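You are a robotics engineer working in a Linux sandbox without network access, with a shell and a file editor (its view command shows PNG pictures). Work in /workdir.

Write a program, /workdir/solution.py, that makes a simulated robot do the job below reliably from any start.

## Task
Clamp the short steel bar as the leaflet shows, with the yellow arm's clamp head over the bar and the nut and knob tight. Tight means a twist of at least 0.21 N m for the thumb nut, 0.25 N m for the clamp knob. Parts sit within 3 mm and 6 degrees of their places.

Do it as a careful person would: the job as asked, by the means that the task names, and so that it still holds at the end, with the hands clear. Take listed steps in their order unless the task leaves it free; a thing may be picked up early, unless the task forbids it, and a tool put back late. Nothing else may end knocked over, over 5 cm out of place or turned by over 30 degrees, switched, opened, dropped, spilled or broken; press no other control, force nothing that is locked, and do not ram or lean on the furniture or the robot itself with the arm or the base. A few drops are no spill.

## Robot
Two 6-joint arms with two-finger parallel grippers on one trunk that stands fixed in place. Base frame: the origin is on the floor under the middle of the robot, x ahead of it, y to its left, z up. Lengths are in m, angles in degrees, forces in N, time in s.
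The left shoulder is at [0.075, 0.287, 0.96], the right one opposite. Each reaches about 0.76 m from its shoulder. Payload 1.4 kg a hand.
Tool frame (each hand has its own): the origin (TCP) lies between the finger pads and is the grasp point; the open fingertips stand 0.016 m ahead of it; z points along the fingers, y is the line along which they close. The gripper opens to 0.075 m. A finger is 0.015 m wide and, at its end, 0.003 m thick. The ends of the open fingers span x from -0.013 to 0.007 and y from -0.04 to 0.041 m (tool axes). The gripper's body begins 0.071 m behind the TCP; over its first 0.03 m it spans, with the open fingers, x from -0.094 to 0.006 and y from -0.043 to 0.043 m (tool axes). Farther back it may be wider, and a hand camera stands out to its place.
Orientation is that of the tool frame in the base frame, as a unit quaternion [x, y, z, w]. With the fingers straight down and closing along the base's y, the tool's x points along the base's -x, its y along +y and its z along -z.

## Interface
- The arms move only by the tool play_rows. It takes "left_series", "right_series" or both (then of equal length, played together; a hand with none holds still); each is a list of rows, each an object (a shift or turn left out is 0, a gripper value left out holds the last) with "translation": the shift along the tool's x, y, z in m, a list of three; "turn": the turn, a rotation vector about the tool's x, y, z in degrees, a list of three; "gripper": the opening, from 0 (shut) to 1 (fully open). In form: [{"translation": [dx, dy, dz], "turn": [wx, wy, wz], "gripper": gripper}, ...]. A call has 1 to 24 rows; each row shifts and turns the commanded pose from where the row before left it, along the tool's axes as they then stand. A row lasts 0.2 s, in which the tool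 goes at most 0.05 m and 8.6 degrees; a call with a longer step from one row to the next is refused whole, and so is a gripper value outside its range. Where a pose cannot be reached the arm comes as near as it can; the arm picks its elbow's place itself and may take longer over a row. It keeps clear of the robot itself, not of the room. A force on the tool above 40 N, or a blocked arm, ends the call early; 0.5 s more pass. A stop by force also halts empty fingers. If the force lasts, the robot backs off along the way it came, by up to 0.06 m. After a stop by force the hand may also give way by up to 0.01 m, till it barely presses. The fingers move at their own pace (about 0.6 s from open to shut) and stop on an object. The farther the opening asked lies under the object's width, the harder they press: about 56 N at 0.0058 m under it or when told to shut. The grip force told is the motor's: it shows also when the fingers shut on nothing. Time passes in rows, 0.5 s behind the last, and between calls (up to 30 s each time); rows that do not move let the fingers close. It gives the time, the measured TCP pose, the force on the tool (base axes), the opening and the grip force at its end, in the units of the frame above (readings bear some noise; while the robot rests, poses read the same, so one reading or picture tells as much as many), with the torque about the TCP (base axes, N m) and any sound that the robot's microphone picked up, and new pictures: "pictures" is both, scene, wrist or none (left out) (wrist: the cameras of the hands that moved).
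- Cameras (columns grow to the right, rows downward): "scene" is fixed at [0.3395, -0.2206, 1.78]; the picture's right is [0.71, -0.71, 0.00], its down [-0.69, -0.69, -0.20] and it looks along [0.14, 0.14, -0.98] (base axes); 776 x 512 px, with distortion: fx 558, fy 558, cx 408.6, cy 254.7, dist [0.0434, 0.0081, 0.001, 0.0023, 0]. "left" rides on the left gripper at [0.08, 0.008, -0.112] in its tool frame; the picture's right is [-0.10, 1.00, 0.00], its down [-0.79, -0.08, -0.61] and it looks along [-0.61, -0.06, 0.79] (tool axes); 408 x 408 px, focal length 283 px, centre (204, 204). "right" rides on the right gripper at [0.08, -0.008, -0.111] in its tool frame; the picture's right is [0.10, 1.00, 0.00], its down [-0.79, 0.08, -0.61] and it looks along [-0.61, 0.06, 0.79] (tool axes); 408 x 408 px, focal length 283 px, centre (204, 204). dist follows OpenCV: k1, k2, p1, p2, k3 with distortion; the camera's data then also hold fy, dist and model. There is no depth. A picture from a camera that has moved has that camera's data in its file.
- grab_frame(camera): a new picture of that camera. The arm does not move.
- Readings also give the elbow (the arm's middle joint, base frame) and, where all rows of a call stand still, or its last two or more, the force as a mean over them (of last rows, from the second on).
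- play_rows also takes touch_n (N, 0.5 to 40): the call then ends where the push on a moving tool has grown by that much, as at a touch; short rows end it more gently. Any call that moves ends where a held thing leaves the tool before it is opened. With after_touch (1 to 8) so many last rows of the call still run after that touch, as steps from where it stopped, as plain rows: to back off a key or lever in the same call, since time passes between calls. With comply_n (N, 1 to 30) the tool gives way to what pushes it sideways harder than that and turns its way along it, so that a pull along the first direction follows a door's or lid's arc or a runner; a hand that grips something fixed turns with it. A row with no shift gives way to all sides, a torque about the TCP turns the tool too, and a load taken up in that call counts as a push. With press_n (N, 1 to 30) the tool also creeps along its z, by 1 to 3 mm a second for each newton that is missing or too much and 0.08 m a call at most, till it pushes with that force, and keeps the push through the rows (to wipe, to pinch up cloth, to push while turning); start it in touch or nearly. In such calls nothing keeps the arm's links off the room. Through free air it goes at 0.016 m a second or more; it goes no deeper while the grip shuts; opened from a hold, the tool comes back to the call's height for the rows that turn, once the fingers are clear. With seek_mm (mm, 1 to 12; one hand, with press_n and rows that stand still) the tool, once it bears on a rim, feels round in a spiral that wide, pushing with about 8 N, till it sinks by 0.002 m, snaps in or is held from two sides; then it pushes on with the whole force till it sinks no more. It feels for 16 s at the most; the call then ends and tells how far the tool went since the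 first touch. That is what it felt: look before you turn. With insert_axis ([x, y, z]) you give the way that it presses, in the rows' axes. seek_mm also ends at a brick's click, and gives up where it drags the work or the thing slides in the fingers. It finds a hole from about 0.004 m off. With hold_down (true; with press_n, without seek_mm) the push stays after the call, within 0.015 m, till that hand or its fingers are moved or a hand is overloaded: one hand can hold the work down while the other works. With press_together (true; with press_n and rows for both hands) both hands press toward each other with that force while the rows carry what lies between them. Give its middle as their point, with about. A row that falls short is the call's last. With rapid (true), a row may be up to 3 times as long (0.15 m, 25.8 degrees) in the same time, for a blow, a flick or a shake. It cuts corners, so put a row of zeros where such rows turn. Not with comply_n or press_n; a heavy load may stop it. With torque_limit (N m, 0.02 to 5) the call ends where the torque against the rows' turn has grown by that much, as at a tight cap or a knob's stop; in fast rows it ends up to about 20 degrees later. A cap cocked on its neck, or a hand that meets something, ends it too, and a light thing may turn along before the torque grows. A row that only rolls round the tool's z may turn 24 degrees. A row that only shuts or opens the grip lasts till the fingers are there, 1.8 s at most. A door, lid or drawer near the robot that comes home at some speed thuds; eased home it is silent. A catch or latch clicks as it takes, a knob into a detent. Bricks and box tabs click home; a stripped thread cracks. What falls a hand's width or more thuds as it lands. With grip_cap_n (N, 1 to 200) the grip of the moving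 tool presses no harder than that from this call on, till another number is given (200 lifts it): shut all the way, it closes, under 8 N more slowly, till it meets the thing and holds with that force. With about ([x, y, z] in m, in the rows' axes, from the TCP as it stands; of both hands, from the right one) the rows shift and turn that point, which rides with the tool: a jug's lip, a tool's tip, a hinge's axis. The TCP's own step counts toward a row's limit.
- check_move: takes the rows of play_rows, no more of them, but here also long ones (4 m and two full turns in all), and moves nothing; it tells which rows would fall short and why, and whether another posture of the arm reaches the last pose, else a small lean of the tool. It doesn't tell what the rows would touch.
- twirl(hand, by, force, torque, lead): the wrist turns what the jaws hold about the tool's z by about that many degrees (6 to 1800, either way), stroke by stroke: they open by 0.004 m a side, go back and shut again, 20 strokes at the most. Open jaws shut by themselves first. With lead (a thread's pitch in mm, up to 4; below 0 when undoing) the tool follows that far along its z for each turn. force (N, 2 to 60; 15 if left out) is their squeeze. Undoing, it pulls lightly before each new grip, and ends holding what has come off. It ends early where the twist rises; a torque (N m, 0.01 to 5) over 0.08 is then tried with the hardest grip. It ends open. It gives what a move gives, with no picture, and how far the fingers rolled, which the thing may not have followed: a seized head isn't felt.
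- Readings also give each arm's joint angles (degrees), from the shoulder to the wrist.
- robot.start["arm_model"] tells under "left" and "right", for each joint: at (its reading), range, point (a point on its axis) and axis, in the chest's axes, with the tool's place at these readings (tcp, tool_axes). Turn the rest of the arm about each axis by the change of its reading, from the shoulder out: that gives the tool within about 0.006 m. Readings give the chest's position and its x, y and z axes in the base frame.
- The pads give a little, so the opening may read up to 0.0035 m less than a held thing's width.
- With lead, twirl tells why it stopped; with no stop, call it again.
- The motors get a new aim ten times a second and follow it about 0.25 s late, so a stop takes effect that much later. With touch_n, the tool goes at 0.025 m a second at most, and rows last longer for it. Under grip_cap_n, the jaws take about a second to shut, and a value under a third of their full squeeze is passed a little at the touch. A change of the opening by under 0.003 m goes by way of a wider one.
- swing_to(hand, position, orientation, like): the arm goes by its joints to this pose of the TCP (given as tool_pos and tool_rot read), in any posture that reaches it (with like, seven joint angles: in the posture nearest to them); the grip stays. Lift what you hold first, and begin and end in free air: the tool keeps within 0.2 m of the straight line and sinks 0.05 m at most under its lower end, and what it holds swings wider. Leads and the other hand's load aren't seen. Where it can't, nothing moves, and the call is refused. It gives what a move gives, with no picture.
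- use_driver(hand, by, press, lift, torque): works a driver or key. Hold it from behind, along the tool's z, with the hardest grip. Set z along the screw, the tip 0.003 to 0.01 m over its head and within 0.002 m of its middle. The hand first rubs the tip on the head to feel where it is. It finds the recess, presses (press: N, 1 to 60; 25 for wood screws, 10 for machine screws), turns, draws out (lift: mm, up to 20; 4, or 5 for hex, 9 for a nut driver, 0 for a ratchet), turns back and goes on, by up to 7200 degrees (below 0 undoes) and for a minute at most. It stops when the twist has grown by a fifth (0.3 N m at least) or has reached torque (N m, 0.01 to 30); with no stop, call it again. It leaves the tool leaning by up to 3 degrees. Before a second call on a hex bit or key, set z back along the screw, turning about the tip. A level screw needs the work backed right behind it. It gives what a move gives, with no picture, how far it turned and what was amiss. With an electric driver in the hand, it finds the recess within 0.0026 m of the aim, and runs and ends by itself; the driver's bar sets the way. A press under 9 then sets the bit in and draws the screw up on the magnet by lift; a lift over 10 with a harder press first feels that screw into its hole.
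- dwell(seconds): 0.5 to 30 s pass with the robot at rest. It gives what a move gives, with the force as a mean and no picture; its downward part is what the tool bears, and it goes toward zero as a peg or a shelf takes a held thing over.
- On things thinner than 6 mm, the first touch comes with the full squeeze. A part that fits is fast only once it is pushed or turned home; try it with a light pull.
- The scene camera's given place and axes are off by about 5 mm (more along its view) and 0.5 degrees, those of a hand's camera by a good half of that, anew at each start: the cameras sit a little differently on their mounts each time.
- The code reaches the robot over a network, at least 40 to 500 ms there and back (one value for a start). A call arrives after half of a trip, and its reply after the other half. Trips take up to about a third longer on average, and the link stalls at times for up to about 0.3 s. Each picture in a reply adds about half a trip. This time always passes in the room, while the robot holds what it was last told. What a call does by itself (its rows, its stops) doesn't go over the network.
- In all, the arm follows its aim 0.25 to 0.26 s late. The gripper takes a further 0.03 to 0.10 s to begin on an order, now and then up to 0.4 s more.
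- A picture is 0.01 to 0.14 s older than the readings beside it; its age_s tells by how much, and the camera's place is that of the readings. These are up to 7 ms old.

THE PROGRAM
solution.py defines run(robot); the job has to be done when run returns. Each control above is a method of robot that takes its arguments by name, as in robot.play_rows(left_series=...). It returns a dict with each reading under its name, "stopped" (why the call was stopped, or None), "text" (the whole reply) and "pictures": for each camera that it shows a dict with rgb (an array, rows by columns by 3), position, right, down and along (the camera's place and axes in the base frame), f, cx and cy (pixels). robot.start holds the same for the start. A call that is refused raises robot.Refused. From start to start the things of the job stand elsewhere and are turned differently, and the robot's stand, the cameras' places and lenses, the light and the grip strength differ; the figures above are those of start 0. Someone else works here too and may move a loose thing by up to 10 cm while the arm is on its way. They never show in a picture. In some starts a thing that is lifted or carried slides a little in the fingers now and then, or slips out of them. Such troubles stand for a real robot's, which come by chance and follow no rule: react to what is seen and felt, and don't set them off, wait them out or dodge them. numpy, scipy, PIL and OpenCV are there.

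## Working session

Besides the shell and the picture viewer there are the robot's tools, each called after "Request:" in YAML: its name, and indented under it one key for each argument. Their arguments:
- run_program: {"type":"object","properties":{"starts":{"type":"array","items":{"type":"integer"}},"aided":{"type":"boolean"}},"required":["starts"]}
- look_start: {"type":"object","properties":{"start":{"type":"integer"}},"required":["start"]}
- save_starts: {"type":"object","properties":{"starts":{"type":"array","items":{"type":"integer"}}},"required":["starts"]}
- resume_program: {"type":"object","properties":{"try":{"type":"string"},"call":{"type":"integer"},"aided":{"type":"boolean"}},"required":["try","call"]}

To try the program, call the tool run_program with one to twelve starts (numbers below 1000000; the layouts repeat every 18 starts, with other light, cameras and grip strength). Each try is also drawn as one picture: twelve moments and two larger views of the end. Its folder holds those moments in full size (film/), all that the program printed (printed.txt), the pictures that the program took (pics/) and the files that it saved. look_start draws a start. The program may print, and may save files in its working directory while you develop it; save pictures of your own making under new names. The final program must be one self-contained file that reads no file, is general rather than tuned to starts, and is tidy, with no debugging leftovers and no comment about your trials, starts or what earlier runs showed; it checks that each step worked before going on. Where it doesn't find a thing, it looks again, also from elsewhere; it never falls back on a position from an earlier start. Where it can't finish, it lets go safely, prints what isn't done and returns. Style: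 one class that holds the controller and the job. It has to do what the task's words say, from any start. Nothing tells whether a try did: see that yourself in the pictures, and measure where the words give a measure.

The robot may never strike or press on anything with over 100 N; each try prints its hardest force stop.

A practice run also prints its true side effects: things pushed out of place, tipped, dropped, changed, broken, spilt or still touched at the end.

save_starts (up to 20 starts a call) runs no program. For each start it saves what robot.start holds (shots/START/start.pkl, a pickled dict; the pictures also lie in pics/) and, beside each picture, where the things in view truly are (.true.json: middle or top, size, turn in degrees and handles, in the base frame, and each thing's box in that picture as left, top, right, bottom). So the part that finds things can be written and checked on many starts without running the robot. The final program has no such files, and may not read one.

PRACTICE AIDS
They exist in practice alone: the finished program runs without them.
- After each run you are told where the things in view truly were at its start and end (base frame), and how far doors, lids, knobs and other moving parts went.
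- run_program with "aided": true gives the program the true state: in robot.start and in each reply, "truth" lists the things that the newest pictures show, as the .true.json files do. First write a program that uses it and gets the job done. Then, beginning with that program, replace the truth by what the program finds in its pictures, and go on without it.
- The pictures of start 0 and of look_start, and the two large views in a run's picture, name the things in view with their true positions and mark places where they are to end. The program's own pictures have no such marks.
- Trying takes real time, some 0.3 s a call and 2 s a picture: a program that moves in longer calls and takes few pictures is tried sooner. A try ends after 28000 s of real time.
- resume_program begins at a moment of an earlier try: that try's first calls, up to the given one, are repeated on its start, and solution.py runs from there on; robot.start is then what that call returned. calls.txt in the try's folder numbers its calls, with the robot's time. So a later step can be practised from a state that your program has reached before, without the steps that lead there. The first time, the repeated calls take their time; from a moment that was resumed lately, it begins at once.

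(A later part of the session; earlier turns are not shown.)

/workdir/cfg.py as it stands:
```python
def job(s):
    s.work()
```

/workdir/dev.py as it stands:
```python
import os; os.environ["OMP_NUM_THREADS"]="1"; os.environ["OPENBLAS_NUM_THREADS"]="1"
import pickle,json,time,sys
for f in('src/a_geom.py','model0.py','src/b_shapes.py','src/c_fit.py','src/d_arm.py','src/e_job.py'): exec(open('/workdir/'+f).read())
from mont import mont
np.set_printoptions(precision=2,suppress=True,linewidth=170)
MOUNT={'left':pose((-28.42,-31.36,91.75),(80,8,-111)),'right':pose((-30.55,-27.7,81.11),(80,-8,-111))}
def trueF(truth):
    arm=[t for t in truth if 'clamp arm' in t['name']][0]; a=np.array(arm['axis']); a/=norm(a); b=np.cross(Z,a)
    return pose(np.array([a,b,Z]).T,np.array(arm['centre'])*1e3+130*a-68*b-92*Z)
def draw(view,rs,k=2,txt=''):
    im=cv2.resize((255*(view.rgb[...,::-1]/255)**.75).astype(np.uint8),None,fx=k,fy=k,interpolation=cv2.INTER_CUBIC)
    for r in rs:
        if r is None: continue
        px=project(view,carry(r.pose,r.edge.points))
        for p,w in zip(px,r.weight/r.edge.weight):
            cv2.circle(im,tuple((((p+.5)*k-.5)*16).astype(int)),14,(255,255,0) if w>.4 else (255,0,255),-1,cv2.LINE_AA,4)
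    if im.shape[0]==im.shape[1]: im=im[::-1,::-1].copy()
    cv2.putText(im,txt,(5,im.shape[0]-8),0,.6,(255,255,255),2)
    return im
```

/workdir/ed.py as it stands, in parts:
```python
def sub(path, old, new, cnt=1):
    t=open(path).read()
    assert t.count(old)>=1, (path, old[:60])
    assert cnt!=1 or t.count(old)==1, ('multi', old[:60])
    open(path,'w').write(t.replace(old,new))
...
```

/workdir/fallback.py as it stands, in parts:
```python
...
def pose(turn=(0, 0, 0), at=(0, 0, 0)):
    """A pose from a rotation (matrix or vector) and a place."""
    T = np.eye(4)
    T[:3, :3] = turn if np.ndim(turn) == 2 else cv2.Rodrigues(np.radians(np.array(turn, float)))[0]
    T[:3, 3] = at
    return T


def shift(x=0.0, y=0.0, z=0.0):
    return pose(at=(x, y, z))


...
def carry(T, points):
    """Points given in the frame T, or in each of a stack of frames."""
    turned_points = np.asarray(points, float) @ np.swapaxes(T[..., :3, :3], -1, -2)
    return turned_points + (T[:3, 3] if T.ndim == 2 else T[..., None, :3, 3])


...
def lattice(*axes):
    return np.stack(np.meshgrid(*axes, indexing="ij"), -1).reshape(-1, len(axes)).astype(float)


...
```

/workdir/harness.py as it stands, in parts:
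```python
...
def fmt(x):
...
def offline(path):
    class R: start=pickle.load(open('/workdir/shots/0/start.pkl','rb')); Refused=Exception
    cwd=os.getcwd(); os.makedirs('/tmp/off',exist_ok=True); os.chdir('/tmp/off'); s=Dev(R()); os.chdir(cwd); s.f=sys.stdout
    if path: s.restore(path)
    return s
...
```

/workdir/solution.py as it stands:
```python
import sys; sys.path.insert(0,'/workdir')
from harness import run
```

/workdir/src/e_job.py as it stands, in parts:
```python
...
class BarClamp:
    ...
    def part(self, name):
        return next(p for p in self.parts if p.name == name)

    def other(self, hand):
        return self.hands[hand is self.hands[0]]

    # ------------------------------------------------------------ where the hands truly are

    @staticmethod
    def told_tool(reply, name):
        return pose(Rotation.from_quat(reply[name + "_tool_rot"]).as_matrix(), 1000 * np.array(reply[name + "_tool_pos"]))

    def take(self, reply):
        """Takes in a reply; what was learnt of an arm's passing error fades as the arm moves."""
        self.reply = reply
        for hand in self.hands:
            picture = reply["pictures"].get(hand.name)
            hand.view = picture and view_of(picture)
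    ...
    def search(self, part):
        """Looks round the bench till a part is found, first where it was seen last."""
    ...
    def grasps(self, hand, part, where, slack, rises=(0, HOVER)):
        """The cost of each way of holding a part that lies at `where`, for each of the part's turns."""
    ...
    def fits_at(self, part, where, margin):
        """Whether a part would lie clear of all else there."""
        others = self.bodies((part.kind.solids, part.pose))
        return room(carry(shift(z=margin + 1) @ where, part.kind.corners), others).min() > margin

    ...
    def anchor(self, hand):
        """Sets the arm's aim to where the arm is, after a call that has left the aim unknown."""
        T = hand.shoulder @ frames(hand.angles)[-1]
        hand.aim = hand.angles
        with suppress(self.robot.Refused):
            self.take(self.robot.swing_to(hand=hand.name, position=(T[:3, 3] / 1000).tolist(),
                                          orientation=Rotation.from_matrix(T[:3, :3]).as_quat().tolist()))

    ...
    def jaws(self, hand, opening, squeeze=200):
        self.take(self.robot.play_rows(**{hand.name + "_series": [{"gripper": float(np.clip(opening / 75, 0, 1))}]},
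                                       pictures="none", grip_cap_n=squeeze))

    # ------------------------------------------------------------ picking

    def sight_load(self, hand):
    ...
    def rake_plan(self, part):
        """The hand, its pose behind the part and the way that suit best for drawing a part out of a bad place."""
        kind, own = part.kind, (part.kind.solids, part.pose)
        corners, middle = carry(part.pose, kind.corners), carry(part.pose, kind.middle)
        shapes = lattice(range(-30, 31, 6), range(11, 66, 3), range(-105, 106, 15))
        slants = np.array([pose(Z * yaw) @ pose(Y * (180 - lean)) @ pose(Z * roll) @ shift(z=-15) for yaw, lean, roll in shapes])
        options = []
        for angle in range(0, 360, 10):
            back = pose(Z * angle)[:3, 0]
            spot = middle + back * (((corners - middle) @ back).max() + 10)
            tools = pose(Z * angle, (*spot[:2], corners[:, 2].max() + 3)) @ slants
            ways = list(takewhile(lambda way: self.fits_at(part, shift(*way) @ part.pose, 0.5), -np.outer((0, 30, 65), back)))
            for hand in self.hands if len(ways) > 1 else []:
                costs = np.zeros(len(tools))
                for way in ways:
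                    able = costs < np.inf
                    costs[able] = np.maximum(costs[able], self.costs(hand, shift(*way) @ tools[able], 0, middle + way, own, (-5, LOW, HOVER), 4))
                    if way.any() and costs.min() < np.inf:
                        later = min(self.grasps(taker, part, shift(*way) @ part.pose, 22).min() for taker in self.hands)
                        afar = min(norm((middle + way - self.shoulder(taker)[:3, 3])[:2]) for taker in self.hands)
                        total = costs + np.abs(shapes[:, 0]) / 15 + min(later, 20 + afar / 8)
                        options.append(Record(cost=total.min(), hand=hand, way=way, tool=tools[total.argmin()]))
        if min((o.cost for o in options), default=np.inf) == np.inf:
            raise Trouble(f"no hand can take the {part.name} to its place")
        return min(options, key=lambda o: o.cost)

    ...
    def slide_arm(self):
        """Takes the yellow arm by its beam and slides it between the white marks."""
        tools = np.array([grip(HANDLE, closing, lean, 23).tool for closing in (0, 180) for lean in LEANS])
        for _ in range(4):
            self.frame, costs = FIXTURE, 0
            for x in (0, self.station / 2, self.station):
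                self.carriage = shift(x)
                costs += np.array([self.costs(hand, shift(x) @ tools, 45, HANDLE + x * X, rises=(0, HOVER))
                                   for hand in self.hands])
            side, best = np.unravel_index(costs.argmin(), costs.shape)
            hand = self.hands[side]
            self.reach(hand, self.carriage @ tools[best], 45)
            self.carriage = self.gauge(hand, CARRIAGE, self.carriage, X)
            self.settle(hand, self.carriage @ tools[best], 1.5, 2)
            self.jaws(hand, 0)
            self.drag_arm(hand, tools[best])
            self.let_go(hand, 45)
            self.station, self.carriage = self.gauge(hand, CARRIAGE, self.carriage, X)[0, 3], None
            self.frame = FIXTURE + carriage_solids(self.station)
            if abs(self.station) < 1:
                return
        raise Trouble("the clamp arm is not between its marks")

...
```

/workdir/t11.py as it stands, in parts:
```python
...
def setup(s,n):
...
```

View /workdir/v/a.png

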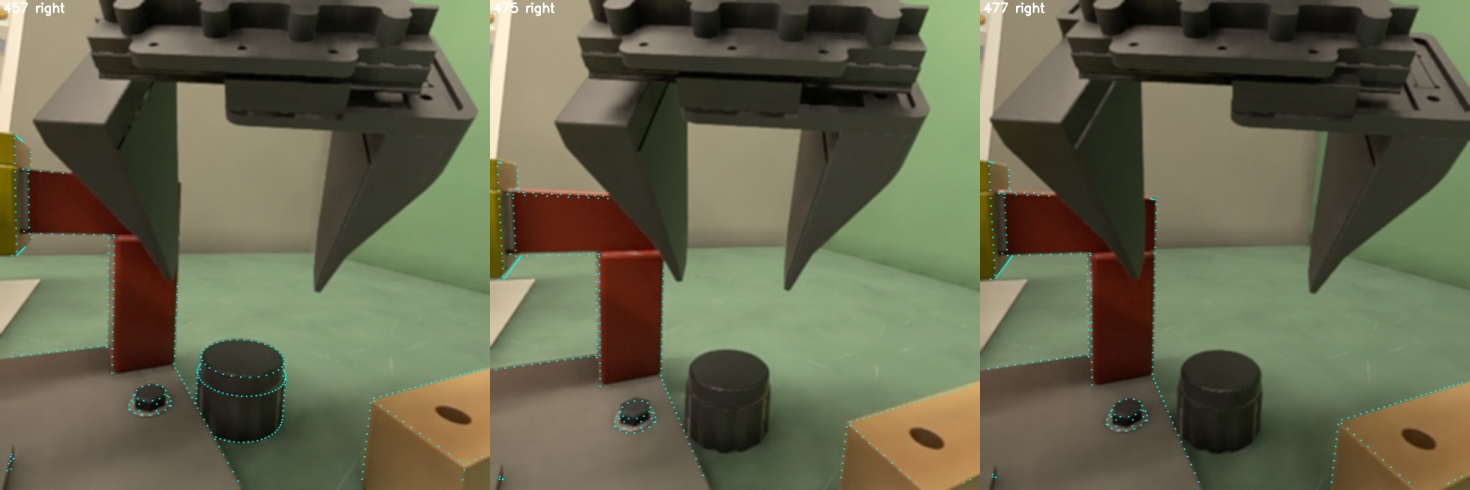

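```bash
cd /workdir && grep -A26 "^# 474 " runs/047_start454/replies.txt | tail -4| cut -c1-600; for n in 459 460 462 464 466 468 469 470 471 472 473 474 475; do echo -n "$n "; grep -A22 "^# $n " runs/047_start454/replies.txt | grep -E "right_wrist_force|right_tool_pos|right_width" | tr '\n' ' '; echo; done
```

```text
head pan, tilt: [8.7, 62.7]
stops so far: 1, the hardest at 40 N
stopped in row 1 (right hand): the force on the tool passed its limit at 40 N (the readings are from after the stop); the commanded pose is now the measured one
# 475 play_rows {"right_series": [{"turn": [-1.0244542807093924, 0.1413528031583513, -0.5178223535973464], "translation": [-0.022652313051121184, -0.004808269223136918, -0.01956859478476497]}, {"turn": [-0.03908722021901635, -0.35967893947735774, 0.05223441869530229], "translation": [-0.011439698614550707, -0.0002929613562813529, -0.007809199407432402]}, {"turn": [-0.002444077782846065, -0.0009000532317010546, -0.004018062735986813], "translation": [-0.008354658333776683, -0.0005644394609307142, -0.007592432911462083]}, {"turn": [-0.0024379381860266574, -0.000864493655932462, -0.00402196878866
459 
460 right_tool_pos: [0.6109, -0.0569, 0.7808] right_wrist_force: [-8.0, -3.7, 2.6] right_width: 0.0621 
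462 right_tool_pos: [0.6115, -0.0563, 0.7803] right_wrist_force: [-4.7, -2.7, 4.6] right_width: 0.0621 
464 right_tool_pos: [0.6117, -0.0563, 0.7799] right_wrist_force: [-12.1, -6.3, 5.6] right_width: 0.0621 
466 right_tool_pos: [0.6109, -0.0549, 0.7796] right_wrist_force: [-13.8, -7.5, 7.5] right_width: 0.062 
468 right_tool_pos: [0.6108, -0.054, 0.7799] right_wrist_force: [-9.1, -6.4, 6.7] right_width: 0.062 
469 
470 right_tool_pos: [0.6099, -0.0539, 0.7796] right_wrist_force: [-19.6, -10.3, 9.4] right_width: 0.0617 
471 right_tool_pos: [0.6098, -0.0537, 0.7797] right_wrist_force: [-12.8, -7.4, 9.4] right_width: 0.0617 
472 right_tool_pos: [0.6097, -0.0537, 0.7794] right_wrist_force: [-14.6, -7.9, 10.3] right_width: 0.0617 
473 right_tool_pos: [0.6098, -0.0536, 0.7798] right_wrist_force: [-13.7, -7.3, 8.9] right_width: 0.0617 
474 right_tool_pos: [0.6149, -0.0567, 0.7774] right_wrist_force: [-0.9, -0.8, 0.1] right_width: 0.0442 
475 right_tool_pos: [0.613, -0.0589, 0.8343] right_wrist_force: [-1.5, -0.4, -2.5] right_width: 0.0442 
```

```bash
cd /workdir && cat t11.py t24.py t44.py; sed -n '26,75p' runs/047_start463/out.txt | cut -c1-190 | grep -v "^ *fix "; tail -30 runs/047_start463/out.txt | cut -c1-190 | grep -v "^ *fix "
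```

```text
from harness import *
import glob
s=offline(None); s.log=lambda *a:None
def setup(s,n):
    th=json.load(open(f'shots/{n}/pics/000_scene.true.json')); th=th['things'] if isinstance(th,dict) else th
    for c in('left','right'):
        o=json.load(open(f'shots/{n}/pics/000_{c}.true.json')); o=o['things'] if isinstance(o,dict) else o
        th+=[t for t in o if t['centre'] not in [u['centre'] for u in th]]
    if not any('clamp arm' in t['name'] for t in th): th.append(dict(name='clamp arm',centre=[.543,-.19,.832],axis=[0,-1.,0]))
    F=trueF(th); s.fixture=F; s.frame=FIXTURE+carriage_solids(PARKED)
    for p in s.parts: p.pose=None
    for t in th:
        for p in s.parts:
            if p.pose is None and NAMES.get(p.name,p.name)==t['name']:
                c=carry(inv(F),np.array(t['centre'])*1e3); p.pose=pose(Z*(t['yaw']-heading(F[:3,0])),(c[0],c[1],{'steel bar':7.7,'index pin':2}.get(p.name,0))); break
    s.part('holder').pose=shift(185,0,0); s.part('cradle').pose=shift(-244,10,0)
    return F
if __name__=='__main__':
  for n in range(18):
    F=setup(s,n); o=f'{n:2d} '
    for p in s.parts[:-1]:
        if p.name in('steel bar',): p.pose=None; continue
        if p.pose is None: o+=f'| {p.name[:5]} ?'; continue
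        d=[norm((F@p.pose)[:2,3]-h.shoulder[:2,3]) for h in s.hands]
        c=[s.grasps(h,p,p.pose,22) for h in s.hands] if 0 else None
        w,p.pose=p.pose,None
        c=[s.grasps(h,p,w,16)[0] for h in s.hands]; p.pose=None
        i=int(c[1].min()<c[0].min())
        o+=f'|{p.name.split()[-1][:4]} {"LR"[i]}{min(d):.0f} {p.kind.grips[c[i].argmin()].lean} {c[i].min():.0f}'
    print(o)
from t11 import *
def show(tag):
    p=s.part('clamp knob'); t=time.time()
    try: r=s.rake_plan(p)
    except Trouble as e: print(tag,e); return
    own=(p.kind.solids,p.pose)
    print(tag,fmt(r),'head %.0f'%heading(r.tool[:3,2]),'x',r.tool[:3,0].round(2),'gaps',s.gaps(r.hand,np.array([shift(z=z)@r.tool for z in(-5,18,45)]),0,own)[0],'q',s.angles(r.hand,r.tool).round(),'%.0fs'%(time.time()-t))
for n in (1,13,4):
    F=setup(s,n); show(f'{n} early')
    for q in s.parts[:6]: q.pose=None
    s.frame=FIXTURE+carriage_solids(0); s.part('index pin').pose=shift(0,115,86.2); s.part('ram').pose=shift(0,0,55.4)
    s.parts[0].pose=shift(0,38,12); s.parts[1].pose=shift(0,-38,12); s.parts[2].pose=shift(0,-94,12); s.parts[3].pose=shift(0,-110,38); s.parts[4].pose=shift(0,-1.5,30.4)
    show(f'{n} late')
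for c in('runs/036_start1/ck/v0010r.pkl','runs/036_start19/ck/v0010r.pkl','runs/036_start1/ck/end.pkl'):
    s=offline(c); s.log=lambda *a:None; show(c)
from t11 import *
# the plans of a whole job on each layout
for n in map(int,sys.argv[1:]):
    F=setup(s,n); o=f'{n:2d} '; s.station=PARKED; s.carriage=None
    for h in s.hands: h.parked=False
    for p in s.parts: p.seated=False
    far,near,stop,nut,bar,pin,ram,knob,*_=s.parts
    for p,goal,sw in((far,shift(0,38,12),0),(near,shift(0,-38,12),0),(stop,shift(0,-94,12),0),(nut,shift(0,STUD,45.4),80),(bar,shift(0,-2,VEES),0),(pin,shift(0,PIN_HOLE,86.2),0),(ram,shift(0,0,62.4),0),(knob,shift(0,0,113.6),80)):
        if p is pin: s.frame=FIXTURE+carriage_solids(0)
        if p.pose is None: o+='| ?'
        else:
            m=BarClamp.plan(s,p,goal,sw,22) or BarClamp.plan(s,p,goal,sw,15)
            o+='| none' if m is None else f'|{m.hand.name[0]}{m.grip.lean} {m.cost:.1f}{"" if m.direct else "r"}'
        p.pose,p.seated=goal,True
        if sw:
            for a in(((40,60,90,120,150,160),.5),((30,),15)):
                k=BarClamp.stroke_plan(s,p,*a); o+=f' [{k.hand.name[0]}{k.sweep} {k.cost:.1f}]'
    print(o,flush=True)
 >search thumb nut @4
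  >look_at [-310    0    0] 300 skip=0 @4
   travel @5 left <-318.7 -11.2 174.5 y-162 t0> True
     = vee block <-336.4 -103.1 -0.5 y70 t0> up0 sh0.52 cov0.97 ev33 true [-335.8 -102.4   15. ] y69 t0 err [-0.7 -0.7 -0.3]
  <look_at left 0.7s
  >look_at [200   0   0] 300 skip=0 @5
     travel @6 left <-466.1 149.4 285.7 y-108 t9> True
   travel @7 right <140.7 -77.9 145.0 y-123 t30> True
     = thumb nut <299.6 -59.7 0.0 y-0 t0> up0 sh0.78 cov0.89 ev21 true [296.4 -60.    8. ] y1 t0 err [ 3.2  0.3 -0.5]
  <look_at right 0.6s
 >search clamp knob @7
 >rake clamp knob @7
  >rake_plan clamp knob @7
  <rake_plan rake(right cost10.6 way[-10.3 -28.2  -0. ] <128.5 140.8 40.0 y176 t50>) 2.6s
  travel @8 right <128.5 140.8 85.0 y176 t50> True
    = clamp knob <120.5 122.7 0.0 y0 t0> up0 sh0.46 cov0.89 ev11 true [119.6 122.4  14. ] y-2 t0 err [ 0.9  0.2 -0.3]
  settle True @9 [ 1. -1.  2.]
    = clamp knob <121.3 123.6 0.0 y0 t0> up0 sh0.40 cov0.90 ev8 true [119.6 122.4  14. ] y-2 t0 err [ 1.7  1.1 -0.3]
  settle True @15 [-0.1 -0.2 -1.5]
    = clamp knob <121.9 124.0 0.0 y0 t0> up0 sh0.39 cov0.89 ev8 true [119.6 122.4  14. ] y-2 t0 err [ 2.3  1.5 -0.3]
  settle True @17 [ 0.2  0.3 -0.4]
 <rake None 4.0s
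 >search clamp knob @20
  >look_at [111.7  95.8   0. ] 300 skip=0 @20
   travel @21 right <69.4 7.5 145.0 y-111 t30> True
    spot clamp knob [111. 103.  14.] u0 ev14.9; [111.  93.  20.] u90 ev6.8; [110. 102.  14.] u180 ev6.5;
     = clamp knob <110.6 103.0 0.0 y0 t0> up0 sh0.59 cov0.95 ev15 true [110.4 101.9  14. ] y-1 t0 err [ 0.1  1.1 -0.3]
  <look_at right 1.1s
  >identify clamp knob @21
   >look_at [110.6 103.   13.7] 200 scan=False bearing=-18.20 @21
    travel @22 right <102.3 54.5 79.0 y-91 t50> True
   <look_at right 0.3s
   >look_at [110.6 103.   13.7] 200 scan=False bearing=41.86 @22
    travel @23 right <102.3 54.5 79.0 y-91 t50> True
   <look_at right 0.4s
   >look_at [110.6 103.   13.7] 200 scan=False bearing=101.84 @23
    travel @24 right <115.4 66.0 86.5 y-71 t40> True
   <look_at right 0.4s
   IDENT clamp knob <110.1 102.9 0.0 y-0 t0> up0 true [110.4 101.9  14. ] y-1 t0 err [-0.3  1.  -0.3]
  <identify None 3.3s
 <search None 4.4s
 >confirm right ram <0.5 0.0 55.4 y180 t0> @455
  sits True @455 fit(0.62 22) [ 0.4 -0.2  0.1  0.6 -0.2  0.7] true [ 0.8  0.8 91. ] y30 t1 err [-0.3 -0.8  0.4]
 <confirm True 0.3s
<install None 4.9s
=== CHECKPOINT ram_in_the_clamp_head call 455 clock 969.4 cpu 108
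>screw_on clamp knob <0.5 0.0 113.6 y0 t0> 106.30 @455
 >install clamp knob <0.5 0.0 113.6 y0 t0> fn sweep=80 @455
  >search clamp knob @455
  >plan clamp knob <0.5 0.0 113.6 y0 t0> 80 22 @455
  <plan move(right lean45 w40 cost10.0 to<0.5 0.0 113.6 y-150 t0> direct) 14.1s
  >pick clamp knob move(right lean45 w40 cost10.0 to<0.5 0.0 113.6 y-150 t0> direct) @455
   travel @456 right <112.4 96.6 73.6 y-70 t45> True
     = clamp knob <108.8 104.2 0.0 y-0 t0> up0 sh0.42 cov0.98 ev17 true [110.4 101.9  14. ] y-1 t0 err [-1.7  2.3 -0.3]
   settle False @465 [ 5.7  0.2 39.4]
     = clamp knob <108.2 104.3 0.0 y-0 t0> up0 sh0.47 cov0.98 ev24 true [110.4 101.9  14. ] y-1 t0 err [-2.2  2.4 -0.3]
  <pick False 1.5s
  >search clamp knob @467
  >plan clamp knob <0.5 0.0 113.6 y0 t0> 80 22 @467
  >plan clamp knob <0.5 0.0 113.6 y0 t0> 80 15 @467
  >rake clamp knob @467
   >rake_plan clamp knob @467
Trouble no hand can take the clamp knob to its place
>stand_clear @467
 #469 play_rows {'grip_cap_n': 200} <118.1 96.0 126.3 y-71 t49> F [-3.1 -1.4  0.3] w74.8  
  travel @471 right <100.4 -416.0 283.1 y-161 t7> True
=== CHECKPOINT end call 471 clock 1013.6 cpu 124
```

```bash
cd /workdir && ls runs/047_start463/ck | head -12; cat > t45.py <<'E'
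from harness import *
s=offline(sys.argv[1]); s.log=lambda *a:None
p=s.part('clamp knob'); print(fmt(p.pose), [ (q.name,fmt(q.pose)) for q in s.parts if q.pose is not None])
for fin in (0,1):
  s.carriage=shift() if fin else None
  print('final' if fin else 'bare'); print('     ',*['%5d'%x for x in range(110,171,5)])
  for y in range(130,20,-10):
    print('%5d'%y,*['%5.1f'%min(min(s.grasps(h,p,shift(x,y),22).min() for h in s.hands),99) for x in range(110,171,5)])
s.carriage=None
self=s; part=p
kind, own = part.kind, (part.kind.solids, part.pose)
corners, middle = carry(part.pose, kind.corners), carry(part.pose, kind.middle)
shapes = lattice(range(-30, 31, 6), range(11, 66, 3), range(-105, 106, 15))
slants = np.array([pose(Z * yaw) @ pose(Y * (180 - lean)) @ pose(Z * roll) @ shift(z=-15) for yaw, lean, roll in shapes])
for angle in range(0, 360, 10):
    back = pose(Z * angle)[:3, 0]
    spot = middle + back * (((corners - middle) @ back).max() + 10)
    tools = pose(Z * angle, (*spot[:2], corners[:, 2].max() + 3)) @ slants
    ways = list(takewhile(lambda way: self.fits_at(part, shift(*way) @ part.pose, 0.5), -np.outer((0, 30, 65), back)))
    for hand in self.hands if len(ways) > 1 else []:
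        costs = np.zeros(len(tools))
        for way in ways:
            able = costs < np.inf
            costs[able] = np.maximum(costs[able], self.costs(hand, shift(*way) @ tools[able], 0, middle + way, own, (-5, LOW, HOVER), 4))
            if way.any() and costs.min() < np.inf:
                later = min(self.grasps(taker, part, shift(*way) @ part.pose, 22).min() for taker in self.hands)
                t=costs + np.abs(shapes[:, 0]) / 15
                print(angle,hand.name,(middle+way).round(),'cost %.1f later %.1f'%(t.min(),later),shapes[t.argmin()])
E
python3 t45.py runs/047_start463/ck/v0007r.pkl
```

```text
bar_in_the_vees_at_the_stop.pkl
clamp_arm_between_its_marks.pkl
end.pkl
end_stop_on_its_stud_and_dowel.pkl
far_vee_block_in_its_pocket.pkl
fixture_found.pkl
index_pin_in.pkl
near_vee_block_in_its_pocket.pkl
parts_within_reach.pkl
ram_in_the_clamp_head.pkl
thumb_nut_tight.pkl
v0000l.pkl
<121.0 123.7 0.0 y0 t0> [('vee block', '<-244.8 -122.8 -0.5 y100 t0>'), ('vee block', '<-336.4 -103.1 -0.5 y70 t0>'), ('end stop', '<-310.7 75.1 0.0 y92 t0>'), ('thumb nut', '<299.6 -59.7 0.0 y-0 t0>'), ('steel bar', '<-244.5 9.3 7.7 y-0 t0>'), ('index pin', '<156.6 0.8 2.0 y1 t0>'), ('ram', '<217.1 1.1 0.0 y1 t0>'), ('clamp knob', '<121.0 123.7 0.0 y0 t0>'), ('holder', '<186.9 0.9 0.0 y1 t0>')]
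bare
        110   115   120   125   130   135   140   145   150   155   160   165   170
  130  99.0  99.0  99.0  99.0  99.0  99.0  99.0  99.0  99.0  99.0   6.5   4.1   5.6
  120  99.0  99.0  99.0  99.0  99.0  99.0  99.0  99.0   4.1   2.9   3.1   2.6   2.7
  110  99.0  99.0  99.0  99.0   4.9   4.0   3.8   3.2   2.7   2.3   2.2   2.2   2.2
  100   3.9   4.0   4.1   3.8   2.9   2.4   2.2   2.2   2.1   2.0   2.0   2.0   2.0
   90   2.9   2.9   3.0   2.7   2.2   1.9   1.9   1.9   1.9   1.9   1.8   1.9   1.9
   80   2.6   2.6   2.6   2.2   1.8   1.8   1.7   1.7   1.7   1.7   1.7   1.7   1.8
   70   2.5   2.3   2.4   2.0   1.6   1.7   1.7   1.7   1.6   1.6   1.7   1.6   1.7
   60   2.4   2.1   2.0   2.1   1.8   1.7   1.7   1.7   1.7   1.6   1.7   1.7   1.8
   50   1.9   1.8   2.6   2.2   1.9   1.9   1.7   1.7   1.8   1.6   2.0   2.3   2.7
   40   1.8   2.3   2.8   2.4   2.4   1.9   1.7   1.9   2.0   3.1   3.3  99.0  99.0
   30   1.6   2.1   2.6   3.2   2.5   2.0   2.4   2.9   3.1   3.2  99.0  99.0  99.0
final
        110   115   120   125   130   135   140   145   150   155   160   165   170
  130  99.0  99.0  99.0  99.0  99.0  99.0  99.0  99.0  99.0  99.0   6.5   4.1   5.6
  120  99.0  99.0  99.0  99.0  99.0  99.0  99.0  99.0   4.1   2.9   3.1   2.6   2.7
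  110  99.0  99.0  99.0  99.0   4.9   4.0   3.8   3.2   2.7   2.3   2.2   2.2   2.2
  100   3.9   4.0   4.1   3.8   2.9   2.4   2.2   2.2   2.1   2.0   2.0   2.0   2.0
   90   2.9   2.9   3.0   2.7   2.2   1.9   1.9   1.9   1.9   1.9   1.8   1.9   1.9
   80   2.6   2.6   2.6   2.2   1.8   1.8   1.7   1.7   1.7   1.7   1.7   1.7   1.8
   70   2.5   2.3   2.4   2.0   1.6   1.7   1.7   1.7   1.6   1.6   1.7   1.6   1.7
   60   2.4   2.2   2.0   2.1   1.8   1.7   1.7   1.7   1.7   1.6   1.7   1.7   1.8
   50   2.2   2.2   2.6   2.2   1.9   1.9   1.7   1.7   1.8   1.6   2.0   2.3   2.7
   40   2.6   2.7   2.8   2.4   2.4   1.9   1.7   1.9   2.0   3.1   3.3  99.0  99.0
   30   3.1   3.3   3.5   3.2   2.5   2.0   2.4   2.9   3.1   3.2  99.0  99.0  99.0
70 right [111.  96.  14.] cost 7.9 later 3.3 [18. 59. 45.]
80 right [116.  94.  14.] cost 8.1 later 3.3 [12. 59. 45.]
90 right [121.  94.  14.] cost 8.5 later 3.3 [ 6. 59. 45.]
90 right [121.  59.  14.] cost 9.8 later 2.1 [ 6. 56. 30.]
100 right [126.  94.  14.] cost 8.4 later 2.9 [ 0. 59. 30.]
110 right [131.  96.  14.] cost 9.5 later 2.4 [-12.  65.  60.]
110 right [143.  63.  14.] cost 12.9 later 1.7 [-12.  56.  30.]
120 right [136.  98.  14.] cost 10.4 later 2.2 [-18.  65.  60.]
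120 right [153.  67.  14.] cost 11.2 later 1.6 [-18.  59.  30.]
130 right [140. 101.  14.] cost 12.5 later 2.2 [-24.  62.  60.]
130 right [163.  74.  14.] cost 13.1 later 1.6 [-24.  59.  30.]
```

```bash
cd /workdir && cat > t46.py <<'E'
from t11 import *
for n in range(18):
    F=setup(s,n); o=f'{n:2d} '
    for p in s.parts[:-2]:
        if p.pose is None: o+='| ?'; continue
        c=min(s.grasps(h,p,p.pose,22).min() for h in s.hands)
        o+=f'|{p.name.split()[-1][:4]} {c:4.1f}'
        if p.name in('thumb nut','clamp knob'): o+=' (%4.0f %4.0f)'%tuple(p.pose[:2,3])
    print(o,flush=True)
E
python3 t46.py
```

```text
 0 |bloc  0.1|bloc  0.4|stop  4.7|nut  0.9 ( 190 -103)|bar  0.3|pin  1.7|ram  1.5|knob  1.4 ( 297  -95)
 1 |bloc  0.7|bloc  0.3|stop  0.6|nut  0.7 ( 122 -112)|bar  0.3|pin  2.0|ram  1.7|knob  inf ( 132  112)
 2 |bloc  0.3|bloc  4.8|stop  3.2|nut  4.6 ( 306   67)|bar  0.4|pin  1.5|ram  1.2|knob  0.4 ( 144  -88)
 3 |bloc  0.4|bloc  0.4|stop  0.5|nut  1.4 ( 159  -84)|bar  0.2|pin  1.8|ram  2.4|knob  inf ( 143   76)
 4 |bloc  0.4|bloc  0.3|stop  1.1|nut  1.1 ( 254  -73)|bar  0.4|pin  1.5|ram  1.2|knob  inf ( 125  123)
 5 |bloc  0.4|bloc  6.4|stop  2.9|nut  2.5 ( 292   21)|bar  0.4|pin  1.5|ram  1.2|knob  0.2 ( 152 -131)
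 6 |bloc  0.8|bloc  0.9|stop  1.4|nut  0.5 ( 131  -85)|bar  0.4|pin  1.5|ram  1.2|knob  1.6 ( 302  -23)
 7 |bloc  0.5|bloc  0.5|stop  0.3|nut  4.6 ( 219   70)|bar  0.4|pin  1.5|ram  1.2|knob  0.3 ( 165 -121)
 8 |bloc  0.1|bloc 10.8|stop  0.4|nut  0.4 ( 125 -165)|bar  0.3|pin  2.0|ram  1.7|knob  1.0 ( 258 -104)
 9 |bloc  1.0|bloc  0.2|stop  0.3|nut  0.9 ( 186   77)|bar  0.7|pin  0.5|ram  0.4|knob  0.3 ( 294  -84)
10 |bloc  0.1|bloc  0.4|stop  0.2|nut  1.2 ( 230   95)|bar  0.4|pin  0.5|ram  0.4|knob  0.2 (  56 -159)
11 |bloc  0.2|bloc  0.6|stop  5.5|nut  0.6 ( 131  -68)|bar  0.4|pin  1.5|ram  1.2|knob  3.5 ( 277   43)
12 |bloc  0.2|bloc  0.8| ?|nut  1.5 ( 274  -95)|bar  0.3|pin  1.7|ram  1.5|knob  0.4 ( 133 -107)
13 |bloc  0.3|bloc  9.2|stop  0.2|nut  1.5 ( 296  -60)|bar  0.4|pin  1.5|ram  1.2|knob  inf ( 120  122)
14 |bloc  0.1|bloc  0.2|stop  4.2|nut  1.1 ( 231  105)|bar  0.2|pin  0.4|ram  0.3|knob  0.1 ( 239 -119)
15 |bloc  0.4|bloc  2.2|stop  0.4|nut  0.7 ( 192 -101)|bar  0.4|pin  1.5|ram  1.2|knob  4.6 ( 163  130)
16 |bloc  0.4|bloc  6.6|stop  0.1|nut  1.2 ( 255  110)|bar  0.1|pin  0.3|ram  0.3|knob  0.1 ( 218 -118)
17 |bloc  1.0|bloc  0.4|stop  0.5|nut  0.6 ( 165 -141)|bar  0.3|pin  2.0|ram  1.7|knob  inf ( 192   87)
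```

```bash
cd /workdir && rm -rf src_bak3 && cp -r src src_bak3 && cat ed.py && python3 - <<'E'
from ed import *
sub(Ej,'''                                       pictures="none", grip_cap_n=squeeze))
''','''                                       pictures="none", grip_cap_n=squeeze))
        if self.reply["stopped"]:
            self.anchor(hand)
''')
sub(Ej,'''    @staticmethod
    def swept(costs, sweep):''','''    def best_grasp(self, part, where, slack):
        return min(self.grasps(hand, part, where, slack).min() for hand in self.hands)

    @staticmethod
    def swept(costs, sweep):''')
sub(Ej,'''                        later = min(self.grasps(taker, part, shift(*way) @ part.pose, 22).min() for taker in self.hands)
''','''                        later = self.best_grasp(part, shift(*way + 9 * back) @ part.pose, 22)
''')
sub(Ej,'''min(later, 20 + afar / 8)''','''min(3 * later, 20 + afar / 8)''')
sub(Ej,'''                for _ in range(4):
                    self.search(part)
                    if min(self.grasps(hand, part, part.pose, 15).min() for hand in self.hands) < np.inf:
                        break
''','''                for slack, good in ((15, np.inf), (22, 3), (22, 4), (15, np.inf)):
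                    self.search(part)
                    if self.best_grasp(part, part.pose, slack) < good:
                        break
''')
E
sed -i "s/^QUIET={/QUIET={'best_grasp',/" harness.py
cat > t47.py <<'E'
from t11 import *
def show(tag):
    p=s.part('clamp knob'); t=time.time()
    print(tag,p.pose[:2,3].round(),'now %.1f %.1f'%(s.best_grasp(p,p.pose,15),s.best_grasp(p,p.pose,22)),end=' ')
    try: r=s.rake_plan(p)
    except Trouble as e: print(e); return
    p.pose=shift(*r.way*(1-9/norm(r.way)))@p.pose
    print(fmt(r),'->',p.pose[:2,3].round(),'%.1f'%s.best_grasp(p,p.pose,22),'%.0fs'%(time.time()-t))
for n in (1,3,4,13,15,17):
    F=setup(s,n); show(n); show(n)
for c in('runs/047_start463/ck/v0007r.pkl','runs/047_start463/ck/v0024r.pkl','runs/047_start454/ck/v0004r.pkl'):
    s=offline(c); s.log=lambda *a:None; show(c)
E
python3 t47.py
```

```text
def sub(path, old, new, cnt=1):
    t=open(path).read()
    assert t.count(old)>=1, (path, old[:60])
    assert cnt!=1 or t.count(old)==1, ('multi', old[:60])
    open(path,'w').write(t.replace(old,new))
def between(path, a, b, new):
    t=open(path).read(); i=t.index(a); j=t.index(b,i) if b else len(t)
    open(path,'w').write(t[:i]+new+t[j:])
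A,B,C,D,Ej=['/workdir/src/'+x for x in('a_geom.py','b_shapes.py','c_fit.py','d_arm.py','e_job.py')]
1 [132. 112.] now inf inf rake(right cost20.8 way[-11.3 -64.   -0. ] <131.2 130.8 39.3 y161 t53>) -> [122.  57.] 3.1 2s
1 [122.  57.] now 2.7 3.1 rake(right cost7.9 way[-11.3 -64.   -0. ] <125.0 74.5 39.3 y-76 t53>) -> [112.   2.] 1.8 2s
3 [143.  76.] now 3.4 inf rake(left cost11.5 way[-26. -15.  -0.] <158.6 85.5 39.3 y166 t53>) -> [125.  66.] 2.8 3s
3 [125.  66.] now 2.2 2.8 rake(left cost7.8 way[-11.3 -64.   -0. ] <124.4 85.0 39.3 y-118 t53>) -> [115.  11.] 1.4 3s
4 [125. 123.] now inf inf rake(right cost14.0 way[ 32.5 -56.3  -0. ] <112.2 136.6 38.0 y-126 t59>) -> [153.  75.] 1.7 3s
4 [153.  75.] now 1.7 1.7 rake(right cost6.8 way[-15. -26.  -0.] <161.9 90.8 39.9 y-120 t50>) -> [142.  56.] 1.6 5s
13 [120. 122.] now inf inf rake(right cost14.3 way[ 22.2 -61.1  -0. ] <112.4 138.3 38.0 y-124 t59>) -> [139.  70.] 1.6 2s
13 [139.  70.] now 1.7 1.6 rake(right cost7.2 way[ -0. -30.  -0.] <138.8 88.9 40.5 y-69 t47>) -> [139.  49.] 1.7 5s
15 [163. 130.] now 4.3 4.6 rake(right cost12.7 way[-32.5 -56.3  -0. ] <172.1 144.4 38.0 y177 t59>) -> [135.  81.] 1.8 3s
15 [135.  81.] now 1.7 1.8 rake(right cost7.2 way[ -5.2 -29.5  -0. ] <138.7 99.3 39.9 y-100 t50>) -> [132.  60.] 1.7 4s
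17 [192.  87.] now 4.7 inf rake(right cost15.6 way[-56.3 -32.5  -0. ] <211.4 91.0 38.0 y-57 t59>) -> [143.  59.] 2.5 2s
17 [143.  59.] now 2.8 2.5 rake(right cost12.4 way[-19.3 -23.   -0. ] <154.9 73.0 39.3 y-154 t53>) -> [130.  43.] 3.2 3s
runs/047_start463/ck/v0007r.pkl [121. 124.] now inf inf rake(right cost16.1 way[ 32.5 -56.3  -0. ] <108.6 137.2 38.1 y-126 t59>) -> [149.  75.] 1.7 2s
runs/047_start463/ck/v0024r.pkl [110. 103.] now inf 8.1 no hand can take the clamp knob to its placeTraceback (most recent call last):
  File "/workdir/t47.py", line 12, in <module>
    s=offline(c); s.log=lambda *a:None; show(c)
  File "/workdir/harness.py", line 182, in offline
    if path: s.restore(path)
             ~~~~~~~~~^^^^^^
  File "/workdir/harness.py", line 151, in restore
    d=pickle.load(open(path,'rb'))
                  ~~~~^^^^^^^^^^^
FileNotFoundError: [Errno 2] No such file or directory: 'runs/047_start454/ck/v0004r.pkl'
```

```bash
cd /workdir && python3 - <<'E'
from ed import *
sub(Ej,'''self.fits_at(part, shift(*way) @ part.pose, 0.5), -np.outer''','''self.fits_at(part, shift(*way) @ part.pose, -1.5), -np.outer''')
E
sed -i "s#'runs/047_start454/ck/v0004r.pkl'#'runs/047_start463/ck/end.pkl'#" t47.py; python3 t47.py; cat build; ./build; wc solution.py; awk 'length>130' solution.py | wc -l;  awk 'length>120' solution.py | wc -l; python3 -m pyflakes solution.py 2>&1 | head
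```

```text
1 [132. 112.] now inf inf rake(right cost14.9 way[-41.8 -49.8  -0. ] <143.6 123.9 37.3 y161 t62>) -> [96. 69.] 2.8 2s
1 [96. 69.] now 3.0 2.8 rake(right cost9.3 way[-32.5 -56.3  -0. ] <104.7 84.6 39.3 y-164 t53>) -> [68. 20.] 2.1 8s
3 [143.  76.] now 3.4 inf rake(left cost7.6 way[-41.8 -49.8  -0. ] <153.7 91.2 39.3 y-160 t53>) -> [107.  34.] 1.4 4s
3 [107.  34.] now 1.4 1.4 rake(left cost6.4 way[-10.3 -28.2  -0. ] <113.3 51.1 39.9 y-87 t50>) -> [100.  14.] 1.4 10s
4 [125. 123.] now inf inf rake(right cost14.0 way[ 32.5 -56.3  -0. ] <112.2 136.6 38.0 y-126 t59>) -> [153.  75.] 1.7 3s
4 [153.  75.] now 1.7 1.7 rake(right cost6.8 way[-15. -26.  -0.] <161.9 90.8 39.9 y-120 t50>) -> [142.  56.] 1.6 6s
13 [120. 122.] now inf inf rake(right cost14.3 way[ 22.2 -61.1  -0. ] <112.4 138.3 38.0 y-124 t59>) -> [139.  70.] 1.6 3s
13 [139.  70.] now 1.7 1.6 rake(right cost6.7 way[-32.5 -56.3  -0. ] <148.0 85.9 39.9 y-120 t50>) -> [111.  21.] 1.6 8s
15 [163. 130.] now 4.3 4.6 rake(right cost12.7 way[-32.5 -56.3  -0. ] <172.1 144.4 38.0 y177 t59>) -> [135.  81.] 1.8 4s
15 [135.  81.] now 1.7 1.8 rake(right cost7.1 way[-32.5 -56.3  -0. ] <144.7 97.1 39.9 y-143 t50>) -> [107.  33.] 1.7 7s
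17 [192.  87.] now 4.7 inf rake(right cost15.6 way[-56.3 -32.5  -0. ] <211.4 91.0 38.0 y-57 t59>) -> [143.  59.] 2.5 2s
17 [143.  59.] now 2.8 2.5 rake(right cost9.6 way[-41.8 -49.8  -0. ] <154.9 73.0 39.3 y-174 t53>) -> [107.  16.] 2.2 4s
runs/047_start463/ck/v0007r.pkl [121. 124.] now inf inf rake(right cost16.1 way[ 32.5 -56.3  -0. ] <108.6 137.2 38.1 y-126 t59>) -> [149.  75.] 1.7 2s
runs/047_start463/ck/v0024r.pkl [110. 103.] now inf 8.1 rake(right cost9.6 way[ -0. -65.  -0.] <111.4 120.7 38.7 y-110 t56>) -> [110.  47.] 1.8 3s
runs/047_start463/ck/end.pkl [108. 104.] now inf inf no hand can take the clamp knob to its place
#!/bin/bash
# build: solution.py from src
python3 - <<'P'
t='\n\n\n'.join(open('/workdir/src/'+f).read().strip('\n') for f in('a_geom.py','b_shapes.py','c_fit.py','d_arm.py','e_job.py'))+'\n'
open('/workdir/solution.py','w').write(t)
P
 1832 12369 99920 solution.py
3
35
python3.13: No module named pyflakes
```

```bash
cd /workdir && cat src/a_geom.py src/d_arm.py
```

```text
"""Builds the bar clamp as its leaflet shows.

Lengths are in mm and angles in degrees.  A pose is a 4 x 4 matrix; a twist is a small turn followed
by a small shift, six numbers in the axes of the pose that it changes.
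"""
from contextlib import suppress
from functools import partial
from itertools import takewhile
from types import SimpleNamespace as Record

import cv2
import numpy as np
from numpy.linalg import inv, norm
from scipy.ndimage import gaussian_filter1d
from scipy.optimize import least_squares
from scipy.spatial import ConvexHull
from scipy.spatial.transform import Rotation

X, Y, Z = np.eye(3)


# ---------------------------------------------------------------- poses

def pose(turn=(0, 0, 0), at=(0, 0, 0)):
    """A pose from a rotation (matrix or vector) and a place."""
    T = np.eye(4)
    T[:3, :3] = turn if np.ndim(turn) == 2 else cv2.Rodrigues(np.radians(np.array(turn, float)))[0]
    T[:3, 3] = at
    return T


def shift(x=0.0, y=0.0, z=0.0):
    return pose(at=(x, y, z))


def twisted(T, twist):
    return T @ pose(twist[:3], twist[3:])


def twist_between(A, B):
    D = inv(A) @ B
    return np.r_[Rotation.from_matrix(D[:3, :3]).as_rotvec(degrees=True), D[:3, 3]]


def carry(T, points):
    """Points given in the frame T, or in each of a stack of frames."""
    turned_points = np.asarray(points, float) @ np.swapaxes(T[..., :3, :3], -1, -2)
    return turned_points + (T[:3, 3] if T.ndim == 2 else T[..., None, :3, 3])


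def adjoint(T):
    """Takes twists in the axes of T to the axes that T is given in."""
    R = T[:3, :3]
    return np.block([[R, np.zeros((3, 3))], [np.radians(np.cross(T[:3, 3], R.T).T), R]])


def spread(turn, move, about=np.eye(4)):
    """The covariance of a twist that scatters so much in the axes of the pose `about`."""
    A = adjoint(about)
    return A @ np.diag(np.r_[np.ones(3) * turn, np.ones(3) * move] ** 2) @ A.T


def heading(vector):
    return np.degrees(np.arctan2(vector[1], vector[0]))


def wrapped(angle, period=360):
    return (angle + period / 2) % period - period / 2


def about(axis, angle):
    """A clockwise turn round the upright axis of a pose."""
    return axis @ pose(Z * -angle) @ inv(axis)


def lattice(*axes):
    return np.stack(np.meshgrid(*axes, indexing="ij"), -1).reshape(-1, len(axes)).astype(float)


# ---------------------------------------------------------------- convex solids

def solid(corners, colour, step=3.0):
    """The hull of some corners, with its faces and with points along its edges."""
    corners = np.asarray(corners, float)
    hull = ConvexHull(corners)
    _, first, face = np.unique(hull.equations.round(4) + 0.0, axis=0, return_index=True, return_inverse=True)
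    face = face.ravel()
    points, tangents, sides = [], [], []
    for i, (triangle, neighbours) in enumerate(zip(hull.simplices, hull.neighbors)):
        for k, j in enumerate(neighbours):
            if face[i] < face[j]:
                a, b = corners[np.delete(triangle, k)]
                n = max(1, round(norm(b - a) / step))
                points += [a + (b - a) * (m + 0.5) / n for m in range(n)]
                tangents += [(b - a) / norm(b - a)] * n
                sides += [(face[i], face[j])] * n
    planes, sides = hull.equations[first], np.array(sides)
    middle = (corners.min(0) + corners.max(0)) / 2
    return Record(corners=corners, colour=colour, planes=planes, middle=middle, half=corners.max(0) - middle,
                  radius=norm(corners - middle, axis=1).max(), points=np.array(points),
                  tangents=np.array(tangents), sides=sides,
                  sharp=(planes[sides[:, 0], :3] * planes[sides[:, 1], :3]).sum(1) < 0.85)


def box(xs, ys, zs, colour, step=3.0):
    return solid(lattice(xs, ys, zs), colour, step)


def turned(profile, colour, at=(0, 0), lying=False, facets=24):
    """A round solid from (radius, height) pairs, upright or lying along y."""
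    angle = np.arange(facets) * 2 * np.pi / facets
    corners = np.vstack([np.c_[at[0] + 1.005 * r * np.cos(angle), at[1] + 1.005 * r * np.sin(angle),
                               np.full(facets, h)] for r, h in profile])
    return solid(corners[:, [0, 2, 1]] if lying else corners, colour, 2.5)


def disc(radius, height, colour, at=(0, 0)):
    """A flat round mark, as the mouth of a hole."""
    return turned([(radius, height - 0.3), (radius, height + 0.05)], colour, at, facets=16)


def cast(bodies, rays):
    """Follows rays from the camera into (solids, pose) pairs: depth, colour and normal of the first hit."""
    depth = np.full(len(rays), np.inf)
    colours = np.full(len(rays), "", object)
    normals = np.zeros((len(rays), 3))
    length = norm(rays, axis=1)
    for solids, T in bodies:
        eye, local = inv(T)[:3, 3], rays @ T[:3, :3]
        for s in solids:
            to = s.middle - eye
            near = np.flatnonzero(to @ to - (np.maximum(local @ to, 0) / length) ** 2 < s.radius ** 2)
            if len(near):
                slope = local[near] @ s.planes[:, :3].T + 1e-12
                reach = -(s.planes[:, :3] @ eye + s.planes[:, 3]) / slope
                entries = np.where(slope < 0, reach, -np.inf)
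                entry = entries.max(1)
                hit = (entry < np.where(slope > 0, reach, np.inf).min(1)) & (entry > 1) & (entry < depth[near])
                depth[near[hit]], colours[near[hit]] = entry[hit], s.colour
                normals[near[hit]] = s.planes[entries[hit].argmax(1), :3] @ T[:3, :3].T
    return depth, colours, normals


def room(points, bodies):
    """How far points lie outside the boxes round the solids of (solids, pose) pairs; 90 at the most."""
    flat, least = np.float32(points.reshape(-1, 3).T.copy()), np.full(points.size // 3, 90, np.float32)
    for solids, T in bodies if points.size else []:
        back = np.float32(inv(T))
        local = back[:3, :3] @ flat + back[:3, 3:]
        for s in solids:
            middle, half = np.float32(s.middle)[:, None], np.float32(s.half)[:, None]
            beyond = np.abs(local - middle) - half
            most = beyond.max(0)
            near = np.flatnonzero(most < least)
            outside = np.maximum(beyond.take(near, 1), 0)
            least[near] = np.minimum(least[near], np.sqrt((outside * outside).sum(0)) + np.minimum(most[near], 0))
    return least.reshape(points.shape[:-1])
# ---------------------------------------------------------------- an arm's geometry

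AXES = np.array([Z, Y, Y, Y, X, Z])
LINKS = np.array([(20, 0, 0), (0, 0, 264), (0, 0, 252.25), (0, 0, 73.7), (0, 0, 0), (44, 0, 166.4)])
SPINS = [np.pad(np.cross(np.eye(3), axis), (0, 1)) for axis in AXES]
REACHES = [pose(at=link) for link in LINKS]
SOFTNESS = np.degrees(1 / np.array([80, 80, 80, 14, 11, 10]))  # degrees that a joint gives for each N m
FRICTION = np.array([0.25, 0.9, 0.7, 0.6, 0.4, 0.35])  # degrees that a moving joint trails its aim
MOTOR = np.array([(-64, 0, 0, 40)])  # a ball round the motor that juts out of the wrist, in the fifth joint's frame
RANGES = np.array([(-140, 140), (-85, 115), (0, 158), (-72, 99), (-85, 85), (-115, 115)])


def frames(angles):
    """From the shoulder: the frame of each joint and, last, that of the tool; also for a stack of postures."""
    turn = np.radians(np.asarray(angles, float).T)[..., None, None]
    chain = [np.broadcast_to(np.eye(4), turn.shape[1:-2] + (4, 4))]
    for spin, link, angle in zip(SPINS, REACHES, turn):
        chain.append(chain[-1] @ (np.eye(4) + np.sin(angle) * spin + (1 - np.cos(angle)) * (spin @ spin)) @ link)
    return np.array(chain)


def angles_for(T):
    """The joint angles for tool poses given from the shoulder; a pose out of reach gives a straight elbow."""
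    x, z = T[..., :3, 0], T[..., :3, 2]
    wrist = T[..., :3, 3] - T[..., :3, :3] @ LINKS[5]
    swing = np.arctan2(wrist[..., 1], wrist[..., 0])
    out = np.stack([np.cos(swing), np.sin(swing), 0 * swing], -1)
    pitch = np.arctan2((z * out).sum(-1), z[..., 2]) % (2 * np.pi)
    upper, fore, short = LINKS[1:4, 2]
    r = (wrist * out).sum(-1) - LINKS[0, 0] - short * np.sin(pitch)
    h = wrist[..., 2] - short * np.cos(pitch)
    elbow = np.arccos(np.clip((r * r + h * h - upper ** 2 - fore ** 2) / (2 * upper * fore), -1, 1))
    lift = np.arctan2(r, h) - np.arctan2(fore * np.sin(elbow), upper + fore * np.cos(elbow))
    unrolled = np.cos(pitch)[..., None] * out - np.sin(pitch)[..., None] * Z
    return np.degrees(np.stack([swing, lift, elbow, pitch - lift - elbow, np.arcsin(np.cross(z, out)[..., 2]),
                                np.arctan2((np.cross(unrolled, x) * z).sum(-1), (unrolled * x).sum(-1))], -1))


def off_body(tools, opening):
    """How far tool poses, as the robot reads them, are from those that it refuses for meeting its own body."""
    balls = hand_balls(opening)
    return (room(carry(tools, balls[:, :3]), [(TRUNK, np.eye(4))]) - balls[:, 3]).min(-1)


def jacobian(chain):
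    """The twist of the tool for a degree of each joint."""
    tool = inv(chain[-1])
    return np.array([adjoint(tool @ joint)[:, :3] @ axis for joint, axis in zip(chain, AXES)]).T


def leverage(chain, force, torque=0 * Z):
    """The torque on each joint, in N m, of a force and a torque at the tool, both in the shoulder's axes."""
    axes, arms = np.einsum("nij,nj->ni", chain[:6, :3, :3], AXES), (chain[6, :3, 3] - chain[:6, :3, 3]) / 1000
    return (axes * (np.cross(arms, force) + torque)).sum(1)


def cheapest_way(costs, first, last):
    """The cost and the levels of the best way through a table of stations by levels, from one level to another."""
    levels = np.arange(costs.shape[1])
    climbs = np.abs(levels - levels[:, None])
    steps = np.where(climbs > 2, np.inf, 10.0 * climbs ** 2)
    total, ending = (np.array([row[min(k, end):max(k, end) + 1].sum() for k in levels])
                     for row, end in ((costs[0], first), (costs[-1], last)))
    choices = []
    for row in costs[1:]:
        choices.append((total + steps).argmin(1))
        total = (total + steps).min(1) + row
    total += ending - costs[-1]
    way = [total.argmin()]
    for choice in reversed(choices):
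        way.append(choice[way[-1]])
    return total.min(), way[::-1]


def rows_between(A, B):
    """As few rows as will take the tool from one pose to another."""
    whole = twist_between(A, B)
    count = 1 + int(max(norm(whole[:3]) / 8.4, norm(whole[3:]) / 49))
    poses = [twisted(A, whole * i / count) for i in range(count + 1)]
    twists = [twist_between(*pair) for pair in zip(poses, poses[1:])]
    return [{"turn": twist[:3].tolist(), "translation": (twist[3:] / 1000).tolist()} for twist in twists]
```

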